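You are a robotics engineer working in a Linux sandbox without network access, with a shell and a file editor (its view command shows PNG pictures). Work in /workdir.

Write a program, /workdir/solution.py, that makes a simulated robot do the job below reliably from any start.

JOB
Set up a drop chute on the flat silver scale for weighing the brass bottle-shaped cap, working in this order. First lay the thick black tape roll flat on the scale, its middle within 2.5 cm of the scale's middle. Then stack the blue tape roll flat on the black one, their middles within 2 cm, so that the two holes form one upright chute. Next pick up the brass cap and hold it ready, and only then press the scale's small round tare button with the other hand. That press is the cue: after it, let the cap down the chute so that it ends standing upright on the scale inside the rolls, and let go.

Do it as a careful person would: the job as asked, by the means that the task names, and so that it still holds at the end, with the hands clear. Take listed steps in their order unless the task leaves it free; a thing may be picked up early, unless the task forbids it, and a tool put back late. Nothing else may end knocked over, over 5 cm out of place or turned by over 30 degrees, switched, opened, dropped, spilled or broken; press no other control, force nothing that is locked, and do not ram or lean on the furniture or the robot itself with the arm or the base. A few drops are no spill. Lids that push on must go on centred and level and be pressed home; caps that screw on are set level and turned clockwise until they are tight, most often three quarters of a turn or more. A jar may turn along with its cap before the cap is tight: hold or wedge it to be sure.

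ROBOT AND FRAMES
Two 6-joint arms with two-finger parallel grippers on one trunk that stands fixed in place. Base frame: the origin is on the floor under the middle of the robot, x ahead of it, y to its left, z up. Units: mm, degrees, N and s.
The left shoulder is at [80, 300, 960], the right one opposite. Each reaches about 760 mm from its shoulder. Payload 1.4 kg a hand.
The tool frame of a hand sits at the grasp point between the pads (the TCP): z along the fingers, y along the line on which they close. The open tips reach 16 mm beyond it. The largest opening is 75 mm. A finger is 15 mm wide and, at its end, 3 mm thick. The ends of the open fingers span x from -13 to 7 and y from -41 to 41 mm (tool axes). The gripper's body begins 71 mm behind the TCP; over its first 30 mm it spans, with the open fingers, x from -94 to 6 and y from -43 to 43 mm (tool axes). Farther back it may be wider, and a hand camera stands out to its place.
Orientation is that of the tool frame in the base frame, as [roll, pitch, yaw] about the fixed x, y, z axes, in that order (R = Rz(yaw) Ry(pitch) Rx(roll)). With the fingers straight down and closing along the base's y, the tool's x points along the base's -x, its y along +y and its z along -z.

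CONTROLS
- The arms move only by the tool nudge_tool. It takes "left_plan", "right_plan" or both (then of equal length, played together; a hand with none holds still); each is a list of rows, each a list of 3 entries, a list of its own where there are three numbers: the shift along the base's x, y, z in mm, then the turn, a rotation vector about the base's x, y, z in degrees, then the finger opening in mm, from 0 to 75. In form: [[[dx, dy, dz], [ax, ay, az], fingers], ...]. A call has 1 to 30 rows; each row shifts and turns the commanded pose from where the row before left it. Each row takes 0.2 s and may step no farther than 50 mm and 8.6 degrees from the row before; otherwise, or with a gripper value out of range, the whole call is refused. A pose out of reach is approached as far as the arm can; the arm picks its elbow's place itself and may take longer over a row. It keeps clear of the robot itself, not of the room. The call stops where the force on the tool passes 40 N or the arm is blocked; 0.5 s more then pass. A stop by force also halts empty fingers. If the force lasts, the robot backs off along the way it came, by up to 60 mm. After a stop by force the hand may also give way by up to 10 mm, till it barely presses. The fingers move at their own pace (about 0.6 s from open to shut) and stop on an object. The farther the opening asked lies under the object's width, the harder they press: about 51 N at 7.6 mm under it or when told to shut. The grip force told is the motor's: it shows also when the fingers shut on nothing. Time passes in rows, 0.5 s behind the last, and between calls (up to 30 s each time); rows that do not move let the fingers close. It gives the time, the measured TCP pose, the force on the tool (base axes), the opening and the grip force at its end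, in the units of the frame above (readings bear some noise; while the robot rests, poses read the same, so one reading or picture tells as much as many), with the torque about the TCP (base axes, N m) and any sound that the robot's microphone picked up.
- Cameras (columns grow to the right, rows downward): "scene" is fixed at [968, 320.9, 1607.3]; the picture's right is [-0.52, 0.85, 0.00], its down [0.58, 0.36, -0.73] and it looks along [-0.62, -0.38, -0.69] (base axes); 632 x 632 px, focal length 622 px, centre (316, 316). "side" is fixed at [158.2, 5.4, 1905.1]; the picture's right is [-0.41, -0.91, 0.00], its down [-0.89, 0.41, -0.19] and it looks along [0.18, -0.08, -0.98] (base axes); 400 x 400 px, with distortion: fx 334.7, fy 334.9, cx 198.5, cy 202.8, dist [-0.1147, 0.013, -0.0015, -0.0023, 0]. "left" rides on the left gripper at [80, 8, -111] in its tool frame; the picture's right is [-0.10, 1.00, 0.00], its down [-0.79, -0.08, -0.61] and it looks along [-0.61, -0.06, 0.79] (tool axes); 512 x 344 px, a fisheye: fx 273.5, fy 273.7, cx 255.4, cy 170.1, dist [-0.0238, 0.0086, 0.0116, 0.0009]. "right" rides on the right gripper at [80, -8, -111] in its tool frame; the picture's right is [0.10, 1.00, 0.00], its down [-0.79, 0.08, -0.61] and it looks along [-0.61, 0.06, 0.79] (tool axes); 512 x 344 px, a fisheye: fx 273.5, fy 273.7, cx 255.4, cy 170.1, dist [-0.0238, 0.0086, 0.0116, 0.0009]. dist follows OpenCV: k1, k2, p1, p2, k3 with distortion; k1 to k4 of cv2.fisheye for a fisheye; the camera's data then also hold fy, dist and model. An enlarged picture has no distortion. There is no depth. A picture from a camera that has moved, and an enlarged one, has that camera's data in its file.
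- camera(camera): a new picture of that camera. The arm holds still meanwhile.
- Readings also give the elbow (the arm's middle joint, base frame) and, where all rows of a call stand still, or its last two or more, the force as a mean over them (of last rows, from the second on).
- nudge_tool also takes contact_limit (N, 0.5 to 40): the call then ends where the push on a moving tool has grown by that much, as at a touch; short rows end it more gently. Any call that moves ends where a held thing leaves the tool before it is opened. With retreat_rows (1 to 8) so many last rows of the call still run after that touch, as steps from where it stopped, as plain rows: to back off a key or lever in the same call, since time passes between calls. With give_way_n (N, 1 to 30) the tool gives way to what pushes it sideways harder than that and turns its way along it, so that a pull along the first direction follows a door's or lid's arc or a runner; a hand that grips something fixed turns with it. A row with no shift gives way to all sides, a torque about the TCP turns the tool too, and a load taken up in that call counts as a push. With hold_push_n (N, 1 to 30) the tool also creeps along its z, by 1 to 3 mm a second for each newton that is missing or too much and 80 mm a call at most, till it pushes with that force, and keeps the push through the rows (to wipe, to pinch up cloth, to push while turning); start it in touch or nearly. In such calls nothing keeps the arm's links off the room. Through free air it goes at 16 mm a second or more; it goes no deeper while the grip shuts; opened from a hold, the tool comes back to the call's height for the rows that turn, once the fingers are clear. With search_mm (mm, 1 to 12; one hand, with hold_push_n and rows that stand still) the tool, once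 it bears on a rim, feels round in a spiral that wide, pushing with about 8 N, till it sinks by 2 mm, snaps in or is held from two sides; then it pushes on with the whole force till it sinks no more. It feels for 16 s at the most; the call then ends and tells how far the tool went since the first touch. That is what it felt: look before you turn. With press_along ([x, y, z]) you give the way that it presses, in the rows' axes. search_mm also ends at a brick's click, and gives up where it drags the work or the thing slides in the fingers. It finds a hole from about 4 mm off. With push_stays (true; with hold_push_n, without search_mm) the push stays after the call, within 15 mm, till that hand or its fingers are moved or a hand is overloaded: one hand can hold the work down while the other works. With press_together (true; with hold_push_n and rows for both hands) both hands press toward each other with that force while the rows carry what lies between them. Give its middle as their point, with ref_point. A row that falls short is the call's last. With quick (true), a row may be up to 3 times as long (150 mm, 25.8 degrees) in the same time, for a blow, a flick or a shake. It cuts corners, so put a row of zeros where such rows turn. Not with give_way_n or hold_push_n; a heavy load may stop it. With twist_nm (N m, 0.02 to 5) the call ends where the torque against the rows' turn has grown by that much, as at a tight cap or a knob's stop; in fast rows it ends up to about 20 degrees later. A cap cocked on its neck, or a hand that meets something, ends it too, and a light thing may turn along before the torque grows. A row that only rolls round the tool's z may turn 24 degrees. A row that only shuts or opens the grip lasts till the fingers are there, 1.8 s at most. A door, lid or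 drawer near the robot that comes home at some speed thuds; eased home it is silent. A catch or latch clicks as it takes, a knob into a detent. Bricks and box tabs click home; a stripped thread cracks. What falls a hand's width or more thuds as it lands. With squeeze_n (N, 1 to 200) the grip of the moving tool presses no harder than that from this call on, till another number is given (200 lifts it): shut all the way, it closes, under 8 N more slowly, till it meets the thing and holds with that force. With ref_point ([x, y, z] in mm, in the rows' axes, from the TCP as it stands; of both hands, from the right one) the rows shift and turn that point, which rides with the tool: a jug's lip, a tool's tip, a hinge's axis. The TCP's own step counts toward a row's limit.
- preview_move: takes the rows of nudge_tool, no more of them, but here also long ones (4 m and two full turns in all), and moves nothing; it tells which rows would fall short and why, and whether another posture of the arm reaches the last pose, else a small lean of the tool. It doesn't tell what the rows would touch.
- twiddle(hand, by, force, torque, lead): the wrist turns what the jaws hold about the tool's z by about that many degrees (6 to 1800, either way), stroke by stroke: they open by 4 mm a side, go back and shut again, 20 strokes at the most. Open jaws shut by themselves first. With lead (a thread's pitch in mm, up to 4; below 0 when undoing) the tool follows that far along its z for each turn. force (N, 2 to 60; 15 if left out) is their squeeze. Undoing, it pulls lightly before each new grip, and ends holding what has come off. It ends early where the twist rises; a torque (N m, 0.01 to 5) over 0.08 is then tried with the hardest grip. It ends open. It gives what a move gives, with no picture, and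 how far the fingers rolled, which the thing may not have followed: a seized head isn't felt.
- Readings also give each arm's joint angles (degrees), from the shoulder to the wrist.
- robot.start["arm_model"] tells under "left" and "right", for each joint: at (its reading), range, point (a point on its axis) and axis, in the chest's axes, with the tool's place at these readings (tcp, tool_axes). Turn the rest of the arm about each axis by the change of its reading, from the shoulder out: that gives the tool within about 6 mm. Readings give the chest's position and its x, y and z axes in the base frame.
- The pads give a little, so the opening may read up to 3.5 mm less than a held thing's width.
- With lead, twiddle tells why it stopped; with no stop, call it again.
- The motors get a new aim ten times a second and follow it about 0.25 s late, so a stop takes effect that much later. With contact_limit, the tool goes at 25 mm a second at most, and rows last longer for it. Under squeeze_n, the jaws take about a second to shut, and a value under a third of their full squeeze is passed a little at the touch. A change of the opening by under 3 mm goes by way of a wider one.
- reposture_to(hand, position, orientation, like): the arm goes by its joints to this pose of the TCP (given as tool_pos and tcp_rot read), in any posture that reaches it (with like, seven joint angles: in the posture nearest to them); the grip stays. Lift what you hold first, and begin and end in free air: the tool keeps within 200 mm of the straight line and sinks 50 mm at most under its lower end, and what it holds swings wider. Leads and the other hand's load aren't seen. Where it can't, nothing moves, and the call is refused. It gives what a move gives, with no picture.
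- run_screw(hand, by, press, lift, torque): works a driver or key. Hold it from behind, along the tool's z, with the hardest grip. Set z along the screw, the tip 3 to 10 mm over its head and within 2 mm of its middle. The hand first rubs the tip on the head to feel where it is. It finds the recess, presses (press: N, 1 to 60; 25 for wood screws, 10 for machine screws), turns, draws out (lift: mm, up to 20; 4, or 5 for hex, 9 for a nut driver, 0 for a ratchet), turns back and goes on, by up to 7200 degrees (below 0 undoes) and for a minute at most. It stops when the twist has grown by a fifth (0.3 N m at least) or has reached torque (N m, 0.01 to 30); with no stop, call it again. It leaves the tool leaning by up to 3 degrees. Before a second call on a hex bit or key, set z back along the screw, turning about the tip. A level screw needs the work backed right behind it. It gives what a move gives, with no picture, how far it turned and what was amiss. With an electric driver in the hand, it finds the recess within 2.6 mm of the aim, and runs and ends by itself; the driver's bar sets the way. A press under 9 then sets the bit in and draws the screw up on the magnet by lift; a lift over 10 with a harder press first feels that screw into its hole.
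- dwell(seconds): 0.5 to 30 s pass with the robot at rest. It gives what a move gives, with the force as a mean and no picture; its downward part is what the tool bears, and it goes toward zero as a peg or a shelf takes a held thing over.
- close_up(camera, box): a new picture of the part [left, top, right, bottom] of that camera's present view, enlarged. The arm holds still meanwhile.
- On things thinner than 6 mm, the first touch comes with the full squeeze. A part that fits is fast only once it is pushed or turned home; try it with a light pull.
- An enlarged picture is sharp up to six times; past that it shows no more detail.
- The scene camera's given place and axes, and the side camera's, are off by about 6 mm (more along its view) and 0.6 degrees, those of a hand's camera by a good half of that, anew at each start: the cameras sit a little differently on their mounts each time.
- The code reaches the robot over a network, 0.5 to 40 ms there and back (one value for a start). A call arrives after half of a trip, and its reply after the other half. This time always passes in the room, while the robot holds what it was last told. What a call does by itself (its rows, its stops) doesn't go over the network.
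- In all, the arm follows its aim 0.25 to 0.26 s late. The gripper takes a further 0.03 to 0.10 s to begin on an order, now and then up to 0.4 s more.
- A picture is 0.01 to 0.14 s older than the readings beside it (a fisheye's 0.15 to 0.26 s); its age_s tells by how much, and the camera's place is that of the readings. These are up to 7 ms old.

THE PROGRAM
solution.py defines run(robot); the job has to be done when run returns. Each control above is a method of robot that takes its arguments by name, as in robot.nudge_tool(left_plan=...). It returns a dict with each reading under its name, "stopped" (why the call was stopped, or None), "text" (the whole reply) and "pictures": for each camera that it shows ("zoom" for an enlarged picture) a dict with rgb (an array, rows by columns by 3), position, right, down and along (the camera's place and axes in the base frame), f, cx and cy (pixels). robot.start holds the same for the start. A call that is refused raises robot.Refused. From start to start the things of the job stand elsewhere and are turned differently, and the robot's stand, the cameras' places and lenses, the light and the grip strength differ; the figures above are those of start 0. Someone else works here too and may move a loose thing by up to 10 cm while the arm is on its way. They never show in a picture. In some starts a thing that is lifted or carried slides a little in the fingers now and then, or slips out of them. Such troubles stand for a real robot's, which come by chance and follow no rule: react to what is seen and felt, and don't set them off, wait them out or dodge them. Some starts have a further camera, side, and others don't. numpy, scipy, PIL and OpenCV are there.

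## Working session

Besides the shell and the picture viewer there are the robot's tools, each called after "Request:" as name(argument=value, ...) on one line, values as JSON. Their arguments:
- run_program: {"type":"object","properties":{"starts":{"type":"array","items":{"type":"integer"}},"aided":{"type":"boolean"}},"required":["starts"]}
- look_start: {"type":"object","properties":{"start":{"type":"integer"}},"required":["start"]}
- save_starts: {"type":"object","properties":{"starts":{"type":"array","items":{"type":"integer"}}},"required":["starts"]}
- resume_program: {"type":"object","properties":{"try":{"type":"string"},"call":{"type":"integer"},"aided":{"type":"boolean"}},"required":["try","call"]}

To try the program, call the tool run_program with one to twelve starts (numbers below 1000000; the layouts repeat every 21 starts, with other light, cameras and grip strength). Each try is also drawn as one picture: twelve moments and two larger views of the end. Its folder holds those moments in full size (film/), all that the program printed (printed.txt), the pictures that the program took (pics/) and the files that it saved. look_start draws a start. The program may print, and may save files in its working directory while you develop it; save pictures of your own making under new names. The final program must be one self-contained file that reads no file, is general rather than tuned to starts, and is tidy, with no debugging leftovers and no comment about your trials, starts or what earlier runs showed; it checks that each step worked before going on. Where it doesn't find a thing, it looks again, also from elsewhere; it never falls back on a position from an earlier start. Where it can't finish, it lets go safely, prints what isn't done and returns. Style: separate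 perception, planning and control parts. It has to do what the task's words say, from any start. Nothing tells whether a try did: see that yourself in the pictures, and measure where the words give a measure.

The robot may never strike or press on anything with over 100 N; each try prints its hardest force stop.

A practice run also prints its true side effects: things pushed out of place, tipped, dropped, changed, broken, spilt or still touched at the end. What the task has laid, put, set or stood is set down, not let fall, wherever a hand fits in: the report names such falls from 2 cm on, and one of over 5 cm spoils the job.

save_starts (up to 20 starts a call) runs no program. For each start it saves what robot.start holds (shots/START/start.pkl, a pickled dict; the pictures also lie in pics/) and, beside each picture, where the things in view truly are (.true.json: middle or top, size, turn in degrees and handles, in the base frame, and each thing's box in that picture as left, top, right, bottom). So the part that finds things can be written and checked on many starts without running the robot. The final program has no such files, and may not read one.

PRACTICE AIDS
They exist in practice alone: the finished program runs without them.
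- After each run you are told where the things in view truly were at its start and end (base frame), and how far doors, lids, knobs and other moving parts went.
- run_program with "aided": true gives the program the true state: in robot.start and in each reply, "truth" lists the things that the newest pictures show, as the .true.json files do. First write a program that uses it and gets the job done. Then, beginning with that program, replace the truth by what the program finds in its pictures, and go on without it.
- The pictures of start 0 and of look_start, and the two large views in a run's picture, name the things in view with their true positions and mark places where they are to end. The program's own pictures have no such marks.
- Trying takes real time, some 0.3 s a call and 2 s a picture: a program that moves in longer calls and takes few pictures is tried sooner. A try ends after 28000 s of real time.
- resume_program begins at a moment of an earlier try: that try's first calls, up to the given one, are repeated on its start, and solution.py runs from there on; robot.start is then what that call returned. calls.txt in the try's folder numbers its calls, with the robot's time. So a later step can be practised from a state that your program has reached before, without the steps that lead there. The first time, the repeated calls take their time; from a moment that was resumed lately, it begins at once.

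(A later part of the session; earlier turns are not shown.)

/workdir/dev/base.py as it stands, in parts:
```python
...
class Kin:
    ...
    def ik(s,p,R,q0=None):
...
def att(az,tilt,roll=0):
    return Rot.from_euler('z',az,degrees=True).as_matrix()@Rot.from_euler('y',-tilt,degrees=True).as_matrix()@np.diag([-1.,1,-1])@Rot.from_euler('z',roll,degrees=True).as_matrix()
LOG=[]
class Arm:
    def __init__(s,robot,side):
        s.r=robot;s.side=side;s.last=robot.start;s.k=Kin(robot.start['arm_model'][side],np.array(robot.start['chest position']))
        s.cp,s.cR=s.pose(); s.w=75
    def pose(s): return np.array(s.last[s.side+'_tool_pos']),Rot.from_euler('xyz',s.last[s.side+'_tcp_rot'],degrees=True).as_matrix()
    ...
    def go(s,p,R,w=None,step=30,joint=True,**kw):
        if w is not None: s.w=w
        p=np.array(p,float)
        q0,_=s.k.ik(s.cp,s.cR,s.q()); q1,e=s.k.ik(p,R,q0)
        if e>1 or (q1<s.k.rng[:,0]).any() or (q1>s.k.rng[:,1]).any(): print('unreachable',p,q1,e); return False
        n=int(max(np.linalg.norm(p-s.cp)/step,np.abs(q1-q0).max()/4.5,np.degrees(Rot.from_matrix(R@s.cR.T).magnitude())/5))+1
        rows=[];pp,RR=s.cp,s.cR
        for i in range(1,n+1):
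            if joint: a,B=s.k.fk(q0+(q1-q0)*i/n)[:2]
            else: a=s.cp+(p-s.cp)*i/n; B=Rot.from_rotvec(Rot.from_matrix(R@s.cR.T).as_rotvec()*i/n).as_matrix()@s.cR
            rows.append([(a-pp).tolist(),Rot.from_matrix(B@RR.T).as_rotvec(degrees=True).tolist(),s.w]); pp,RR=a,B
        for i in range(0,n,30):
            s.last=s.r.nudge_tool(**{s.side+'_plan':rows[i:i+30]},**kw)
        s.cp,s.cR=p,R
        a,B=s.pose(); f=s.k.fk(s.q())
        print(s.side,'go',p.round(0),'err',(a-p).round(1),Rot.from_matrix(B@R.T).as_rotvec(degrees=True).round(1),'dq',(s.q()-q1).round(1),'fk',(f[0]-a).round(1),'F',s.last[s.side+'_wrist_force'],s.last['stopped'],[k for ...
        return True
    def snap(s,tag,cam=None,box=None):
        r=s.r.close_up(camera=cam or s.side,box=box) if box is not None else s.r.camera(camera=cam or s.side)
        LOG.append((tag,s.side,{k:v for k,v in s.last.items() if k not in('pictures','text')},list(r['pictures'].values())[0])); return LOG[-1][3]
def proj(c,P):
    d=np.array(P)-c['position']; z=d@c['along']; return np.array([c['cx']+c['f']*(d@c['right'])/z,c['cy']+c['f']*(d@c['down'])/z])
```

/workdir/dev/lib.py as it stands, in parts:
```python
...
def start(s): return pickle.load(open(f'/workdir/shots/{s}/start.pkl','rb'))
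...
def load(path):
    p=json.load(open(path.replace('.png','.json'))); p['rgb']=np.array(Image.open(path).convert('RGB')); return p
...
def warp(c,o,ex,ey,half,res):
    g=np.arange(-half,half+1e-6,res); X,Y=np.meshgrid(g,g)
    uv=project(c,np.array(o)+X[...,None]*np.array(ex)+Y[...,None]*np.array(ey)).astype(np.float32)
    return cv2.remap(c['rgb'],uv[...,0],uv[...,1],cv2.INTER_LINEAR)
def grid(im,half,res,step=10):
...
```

View /workdir/dev/v.png

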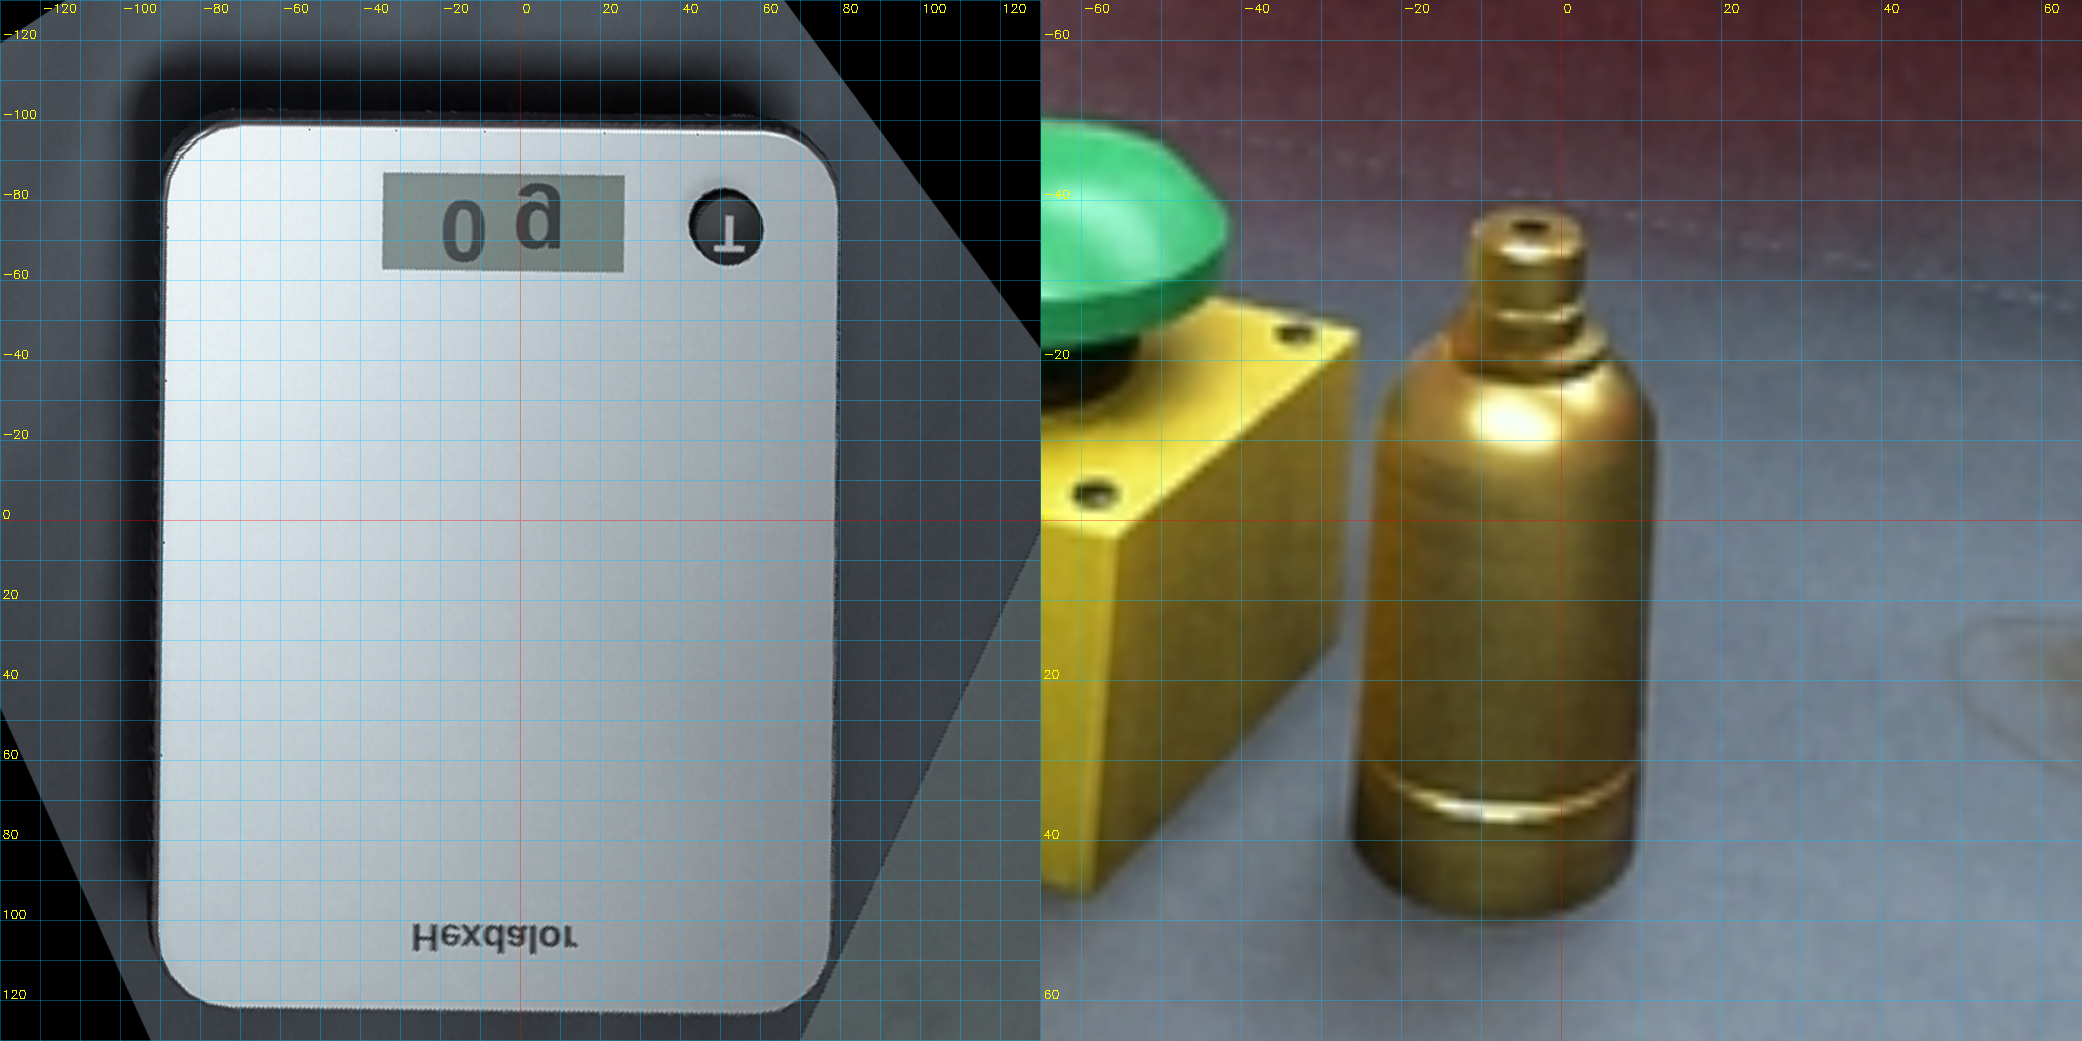

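```bash
cd /workdir; cat dev/base.py > solution.py; cat >> solution.py <<'E'
def feas(A,p,R):
    az=np.degrees(np.arctan2(p[1]-A.k.pt[0][1],p[0]-60))
    q0=np.array([az*A.k.ax[0][2],30,70,50,90,0.])
    q,e=A.k.ik(p,R,q0); return e<1 and (q>A.k.rng[:,0]+3).all() and (q<A.k.rng[:,1]-3).all() and q[2]>15
def run(robot):
    rng=np.random.default_rng(int(abs(robot.start['pictures']['scene']['position'][0])))
    T={t['name']:t for t in robot.start['truth']}; sc=robot.start['pictures']['scene']
    arms=[Arm(robot,'left'),Arm(robot,'right')]
    for A,sg in zip(arms,(1,-1)):
        p=A.cp.copy(); p[2]=max(p[2],1010); A.go(p,A.cR,joint=False)
        A.go([330,sg*330,1100],att(0,35))
    for A,sg in zip(arms,(1,-1)):
        n=0; tries=0
        while n<14 and tries<4000:
            tries+=1
            name=rng.choice(['parts scale','parts scale','duct tape' if sg>0 else 'masking tape'])
            c=np.array(T[name]['centre']); tilt=rng.uniform(15,65)
            az=np.degrees(np.arctan2(c[1]-sg*300,c[0]-60))+rng.uniform(-40,40); R=att(az,tilt)
            p=c-np.array([np.cos(np.radians(az)),np.sin(np.radians(az)),0])*rng.uniform(0,150); p[2]=rng.uniform(1010,1070)
            cam=p+R@[80,0,-111]; d=c-cam; ang=np.degrees(np.arctan2(np.hypot(*d[:2]),-d[2]))-tilt
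            if cam[2]<1020 or not 14<ang<32 or not feas(A,p,R) or np.hypot(p[0]-60,p[1]-sg*300)<250 or sg*p[1]<-120: continue
            A.go(p,R,75 if n%3 else 0); A.last=robot.nudge_tool(**{A.side+'_plan':[[[0,0,0],[0,0,0],A.w]]}); A.snap(name); n+=1
        if sg<0 and sc['position'][1]<-500:
            p=np.array([480,-250,1080.]); v=sc['position']-p; v/=np.linalg.norm(v); best=None
            for a in range(0,360,10):
                for s2 in (1,-1):
                    e1=np.cross(v,[0,0,1]); e1/=np.linalg.norm(e1); z=np.cos(np.radians(a))*e1+np.sin(np.radians(a))*np.cross(v,e1)
                    R=np.c_[np.cross(s2*v,z),s2*v,z]
                    if feas(A,p,R) and (p+R@[80,0,-111])[2]>1030 and best is None and z[0]>.6: best=R
            if best is not None:
                A.go(p,best,0); A.last=robot.nudge_tool(**{A.side+'_plan':[[[0,0,0],[0,0,0],A.w]]*3}); R=best
                u=proj(sc,p+R@[0,0,-110]); A.snap('prof','scene',np.clip([u[0]-170,u[1]-170,u[0]+170,u[1]+170],0,632).tolist())
                u=proj(sc,p+R@[-20,0,-30]); A.snap('prof','scene',np.clip([u[0]-80,u[1]-80,u[0]+80,u[1]+80],0,632).tolist())
        A.go([330,sg*330,1100],att(0,35))
    pickle.dump((T,robot.start['arm_model'],LOG),open('log.pkl','wb'))
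E
sed -i "s/^        print(s.side,'go'/        s.trace.append((p,a,s.q(),q1))\n        if s.last['stopped'] or [k for k in s.last if 'reach' in k] or np.linalg.norm(a-p)>12: print(s.side,'go'/; s/s.cp,s.cR=s.pose(); s.w=75/s.cp,s.cR=s.pose(); s.w=75; s.trace=[]/" solution.py; echo "    pickle.dump([A.trace for A in arms],open('trace.pkl','wb'))" >> solution.py
```

```text
(no output)
```

Request:
run_program(starts=[19,4,13], aided=true)

```text
start 19: the program ran to its end; ended at 115 s after 93 calls; force stops 0; side effects: none; picture: runs/006_start19/film.png
truly, at the start (base frame, mm): duct tape middle [404.0, 456.0, 924.0], turned 15.0 degrees; parts scale middle [485.0, 163.0, 909.0], turned -89.0 degrees; masking tape middle [422.0, -55.0, 912.0], turned -109.0 degrees; brass master cap middle [583.0, 364.0, 939.0], turned -90.0 degrees; parts scale tare button middle [399.0, 107.0, 919.0], slid to -0.0 (shut 0.0, open 2.0); count button middle [240.0, 690.0, 984.0], slid to -0.0 (shut 0.0, open 4.0); ring lift switch middle [360.0, 690.0, 987.0], turned to 0.0 degrees (shut 0.0, open 60.0); park button middle [240.0, 760.0, 984.0], slid to -0.0 (shut 0.0, open 4.0); gauge plunger middle [395.0, -740.0, 1152.0], slid to -0.0 (shut 0.0, open 32.0); red light switch middle [360.0, 790.0, 987.0], turned to 60.0 degrees (shut 0.0, open 60.0); left start button middle [635.0, 255.0, 962.0], slid to -0.0 (shut 0.0, open 4.0)
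truly, at the end (base frame, mm): duct tape middle [404.0, 456.0, 924.0], turned 15.0 degrees; parts scale middle [485.0, 163.0, 909.0], turned -89.0 degrees; masking tape middle [422.0, -55.0, 912.0], turned -109.0 degrees; brass master cap middle [583.0, 364.0, 939.0], turned -90.0 degrees; parts scale tare button middle [399.0, 107.0, 919.0], slid to -0.0 (shut 0.0, open 2.0); left start button middle [635.0, 255.0, 962.0], slid to -0.0 (shut 0.0, open 4.0); right start button middle [635.0, -255.0, 962.0], slid to -0.0 (shut 0.0, open 4.0); ring lift switch middle [360.0, 690.0, 987.0], turned to 0.0 degrees (shut 0.0, open 60.0); count button middle [240.0, 690.0, 984.0], slid to -0.0 (shut 0.0, open 4.0); gauge plunger middle [395.0, -740.0, 1152.0], slid to -0.0 (shut 0.0, open 32.0); pocket tray middle [668.0, -460.0, 915.0], turned -93.0 degrees
truly, parts that move: parts scale tare button slides from 0 (shut) to 2 (open) mm: -0 at the start, -0 to -0 on the way, -0 at the end; count button slides from 0 (shut) to 4 (open) mm: -0 at the start, -0 to -0 on the way, -0 at the end; ring lift switch turns from 0 (shut) to 60 (open) degrees: 0 at the start, 0 to 0 on the way, 0 at the end; park button slides from 0 (shut) to 4 (open) mm: -0 at the start, -0 to -0 on the way, -0 at the end; gauge plunger slides from 0 (shut) to 32 (open) mm: -0 at the start, -0 to -0 on the way, -0 at the end; red light switch turns from 0 (shut) to 60 (open) degrees: 60 at the start, 60 to 60 on the way, 60 at the end; left start button slides from 0 (shut) to 4 (open) mm: -0 at the start, -0 to -0 on the way, -0 at the end; right start button slides from 0 (shut) to 4 (open) mm: -0 at the start, -0 to -0 on the way, -0 at the end
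unreachable [ 236.2 -459.2 1034.6] [-36.18508425   1.45406049  90.65285903  88.32765305  89.57354667
 -35.78572399] 0.0008674445196555597

start 4: the program ran to its end; ended at 113 s after 90 calls; force stops 0; side effects: none; picture: runs/006_start4/film.png
truly, at the start (base frame, mm): duct tape middle [427.0, 258.0, 924.0], turned -176.0 degrees; parts scale middle [529.0, -50.0, 909.0], turned -90.0 degrees; masking tape middle [511.0, -257.0, 912.0], turned -122.0 degrees; brass master cap middle [618.0, 110.0, 939.0], turned -40.0 degrees; parts scale tare button middle [443.0, -105.0, 919.0], slid to -0.0 (shut 0.0, open 2.0); right start button middle [685.0, -255.0, 962.0], slid to -0.0 (shut 0.0, open 4.0); left start button middle [685.0, 255.0, 962.0], slid to -0.0 (shut 0.0, open 4.0); pocket tray middle [718.0, -460.0, 915.0], turned -93.0 degrees
truly, at the end (base frame, mm): duct tape middle [427.0, 258.0, 924.0], turned -176.0 degrees; parts scale middle [529.0, -50.0, 909.0], turned -90.0 degrees; masking tape middle [511.0, -257.0, 912.0], turned -122.0 degrees; brass master cap middle [618.0, 110.0, 939.0], turned -40.0 degrees; parts scale tare button middle [443.0, -105.0, 919.0], slid to -0.0 (shut 0.0, open 2.0); right start button middle [685.0, -255.0, 962.0], slid to -0.0 (shut 0.0, open 4.0); left start button middle [685.0, 255.0, 962.0], slid to -0.0 (shut 0.0, open 4.0); gauge plunger middle [445.0, -740.0, 1152.0], slid to -0.0 (shut 0.0, open 32.0); pocket tray middle [718.0, -460.0, 915.0], turned -93.0 degrees
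truly, parts that move: parts scale tare button slides from 0 (shut) to 2 (open) mm: -0 at the start, -0 to -0 on the way, -0 at the end; right start button slides from 0 (shut) to 4 (open) mm: -0 at the start, -0 to -0 on the way, -0 at the end; left start button slides from 0 (shut) to 4 (open) mm: -0 at the start, -0 to -0 on the way, -0 at the end; gauge plunger slides from 0 (shut) to 32 (open) mm: -0 at the start, -0 to -0 on the way, -0 at the end; ring lift switch turns from 0 (shut) to 60 (open) degrees: 0 at the start, 0 to 0 on the way, 0 at the end; count button slides from 0 (shut) to 4 (open) mm: -0 at the start, -0 to -0 on the way, -0 at the end; park button slides from 0 (shut) to 4 (open) mm: -0 at the start, -0 to -0 on the way, -0 at the end

start 13: the program ran to its end; ended at 107 s after 90 calls; force stops 0; side effects: none; picture: runs/006_start13/film.png
truly, at the start (base frame, mm): duct tape middle [534.0, 384.0, 924.0], turned -138.0 degrees; parts scale middle [411.0, 35.0, 909.0], turned -178.0 degrees; masking tape middle [517.0, -178.0, 912.0], turned 172.0 degrees; brass master cap middle [699.0, 146.0, 939.0], turned -122.0 degrees; parts scale tare button middle [353.0, 119.0, 919.0], slid to -0.0 (shut 0.0, open 2.0); gauge plunger middle [395.0, -590.0, 1152.0], slid to -0.0 (shut 0.0, open 32.0); count button middle [240.0, 840.0, 984.0], slid to -0.0 (shut 0.0, open 4.0); ring lift switch middle [360.0, 840.0, 987.0], turned to 0.0 degrees (shut 0.0, open 60.0); park button middle [240.0, 910.0, 984.0], slid to -0.0 (shut 0.0, open 4.0); left start button middle [635.0, 405.0, 962.0], slid to -0.0 (shut 0.0, open 4.0)
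truly, at the end (base frame, mm): duct tape middle [534.0, 384.0, 924.0], turned -138.0 degrees; parts scale middle [411.0, 35.0, 909.0], turned -178.0 degrees; masking tape middle [517.0, -178.0, 912.0], turned 172.0 degrees; brass master cap middle [699.0, 146.0, 939.0], turned -122.0 degrees; parts scale tare button middle [353.0, 119.0, 919.0], slid to -0.0 (shut 0.0, open 2.0); gauge plunger middle [395.0, -590.0, 1152.0], slid to -0.0 (shut 0.0, open 32.0); left start button middle [635.0, 405.0, 962.0], slid to -0.0 (shut 0.0, open 4.0); pocket tray middle [668.0, -310.0, 915.0], turned -93.0 degrees; right start button middle [635.0, -105.0, 962.0], slid to -0.0 (shut 0.0, open 4.0)
truly, parts that move: parts scale tare button slides from 0 (shut) to 2 (open) mm: -0 at the start, -0 to -0 on the way, -0 at the end; gauge plunger slides from 0 (shut) to 32 (open) mm: -0 at the start, -0 to -0 on the way, -0 at the end; count button slides from 0 (shut) to 4 (open) mm: -0 at the start, -0 to -0 on the way, -0 at the end; ring lift switch turns from 0 (shut) to 60 (open) degrees: 0 at the start, 0 to 0 on the way, 0 at the end; park button slides from 0 (shut) to 4 (open) mm: -0 at the start, -0 to -0 on the way, -0 at the end; left start button slides from 0 (shut) to 4 (open) mm: -0 at the start, -0 to -0 on the way, -0 at the end; right start button slides from 0 (shut) to 4 (open) mm: -0 at the start, -0 to -0 on the way, -0 at the end
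```

```bash
cd /workdir; cat > dev/v1.py <<'E'
import sys; sys.path.insert(0,'dev')
from lib import *
T,m,L=pickle.load(open('runs/006_start19/log.pkl','rb'))
ims=[l[3]['rgb'][::-1,::-1] for l in L if l[0]!='prof']
A=np.vstack([np.hstack(ims[i:i+4]) for i in (0,8,20)])
B=np.hstack([cv2.resize(l[3]['rgb'],(1024,1024)) for l in L if l[0]=='prof'])
B=(255*(B/255.)**.7).astype(np.uint8)
Image.fromarray(np.vstack([A,B])).resize((1536,1542)).save('dev/v.png')
tr=pickle.load(open('runs/006_start19/trace.pkl','rb'))
for t in tr:
    print(np.array([a[1]-a[0] for a in t]).round(0).T)
    print(np.array([a[2]-a[3] for a in t]).std(0).round(2))
E
python3 dev/v1.py
```

```text
[[ 0. -1. -2. -2.  1. -3.  1.  0. -0.  1. -2.  1. -4. -3.  0. -0.  2.]
 [ 0.  2.  4. -1.  0.  1. -0.  0.  0. -1.  2. -0.  1. -0. -2.  3. -1.]
 [ 0. -0.  0. -1. -1. -0. -1.  0. -2.  0. -1.  1. -2. -0.  3. -0. -1.]]
[0.43 0.36 0.49 0.51 0.45 0.5 ]
[[ 0. -2. -2.  3. -2. -4. -0.  2. -1. -2.  2. -2.  3.  1. -2.  1.  3.]
 [-1. -4. -0.  1. -0. -2.  1. -0. -2. -4.  3. -0.  4.  0. -1.  3. -1.]
 [-1. -0.  1.  1.  0.  3. -3.  2. -0.  0. -0.  3. -2. -1.  0. -5.  3.]]
[0.3  0.66 0.7  0.47 0.47 0.43]
```

View /workdir/dev/v.png

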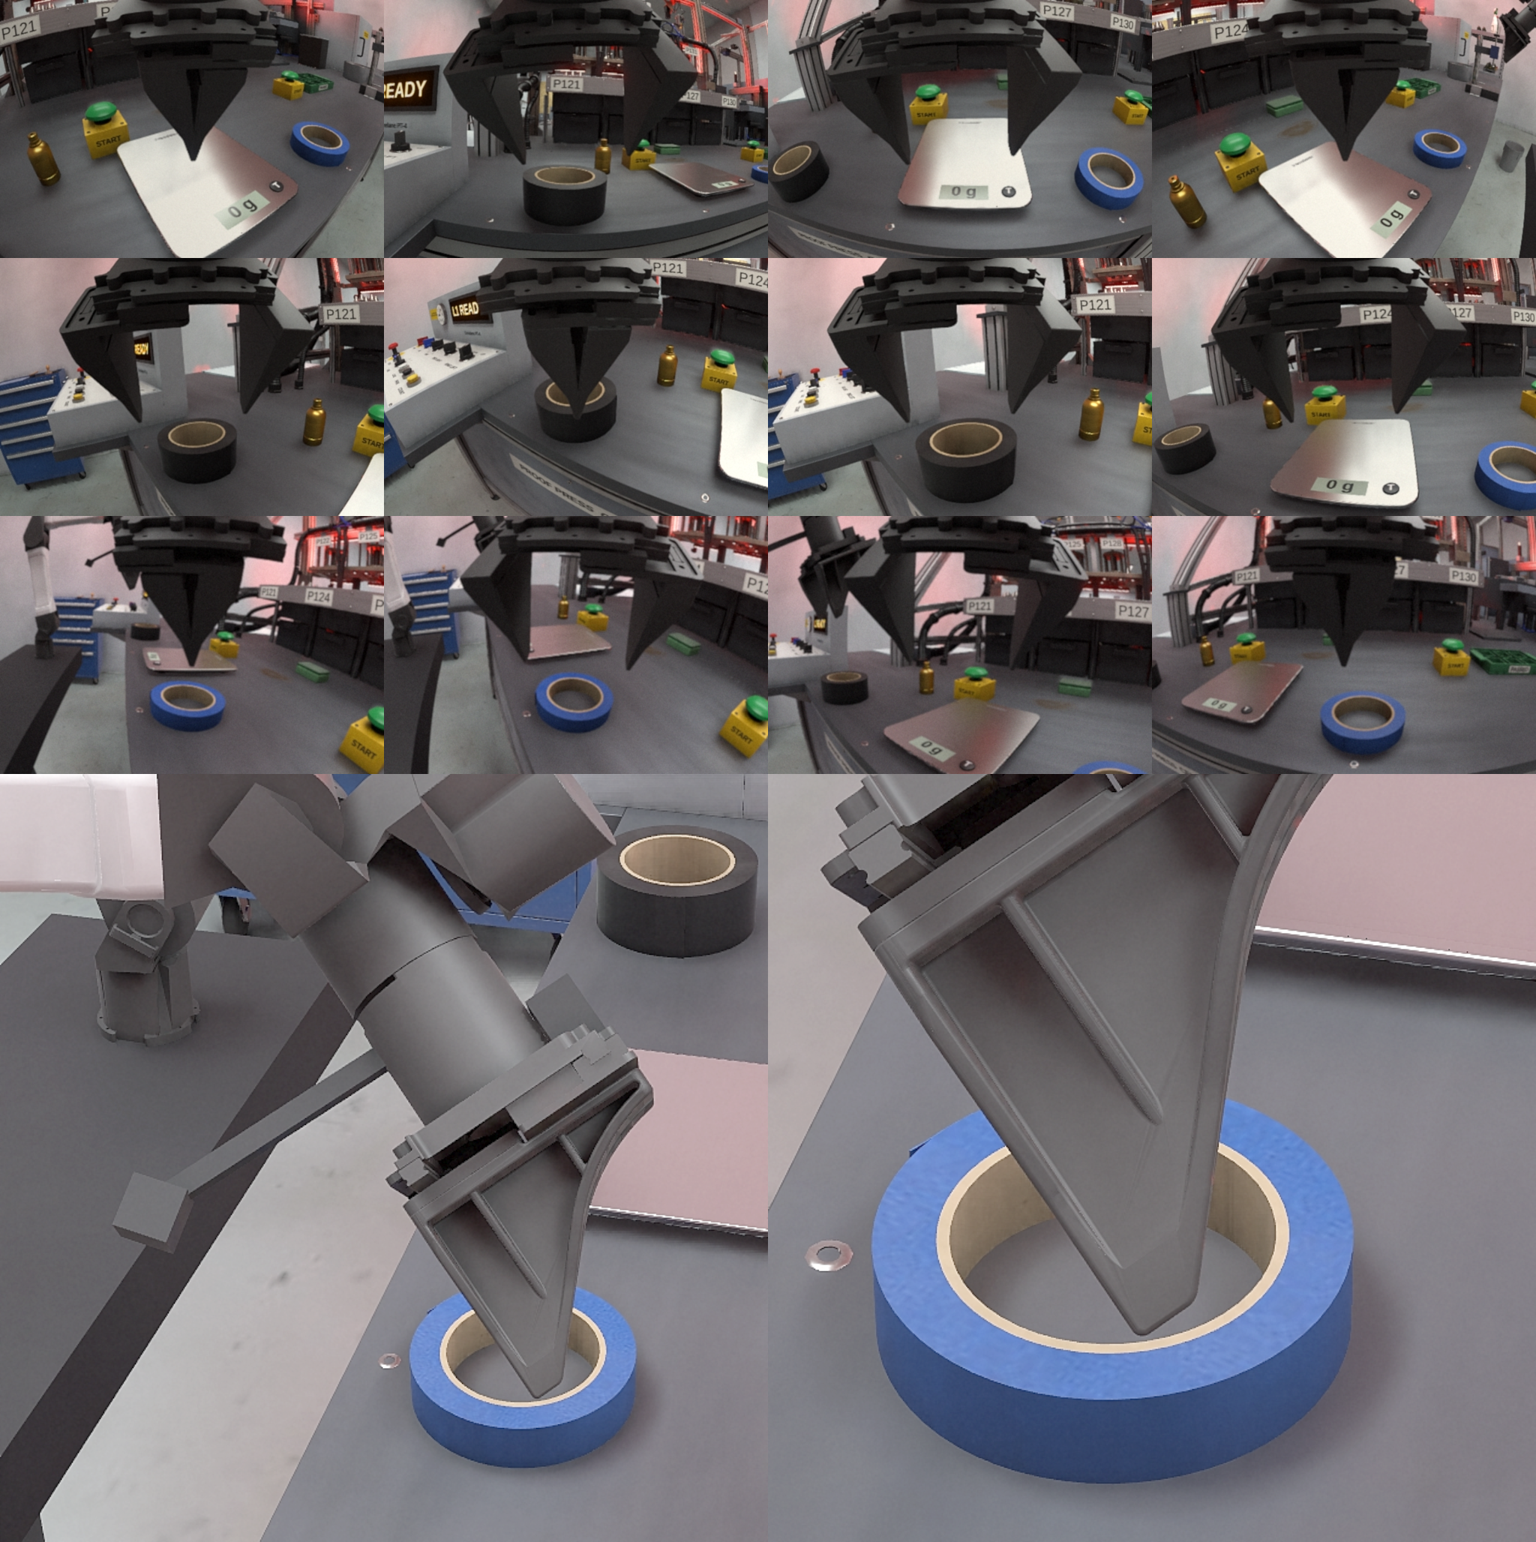

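```bash
cd /workdir; cat > dev/v2.py <<'E'
import sys; sys.path.insert(0,'dev')
from lib import *
T,m,L=pickle.load(open('runs/006_start19/log.pkl','rb'))
pr=[l for l in L if l[0]=='prof']
r=pr[0][2]; p=np.array(r['right_tool_pos']); R=Rot.from_euler('xyz',r['right_tcp_rot'],degrees=True).as_matrix()
A=grid(warp(pr[0][3],p+R@[0,0,-100],R[:,0],R[:,2],180,.4),180,.4,20)
B=grid(warp(pr[1][3],p,R[:,0],R[:,2],90,.2),90,.2)
Image.fromarray((255*(np.hstack([A,B])/255.)**.8).astype(np.uint8)).save('dev/v.png')
E
python3 dev/v2.py
```

```text
(no output)
```

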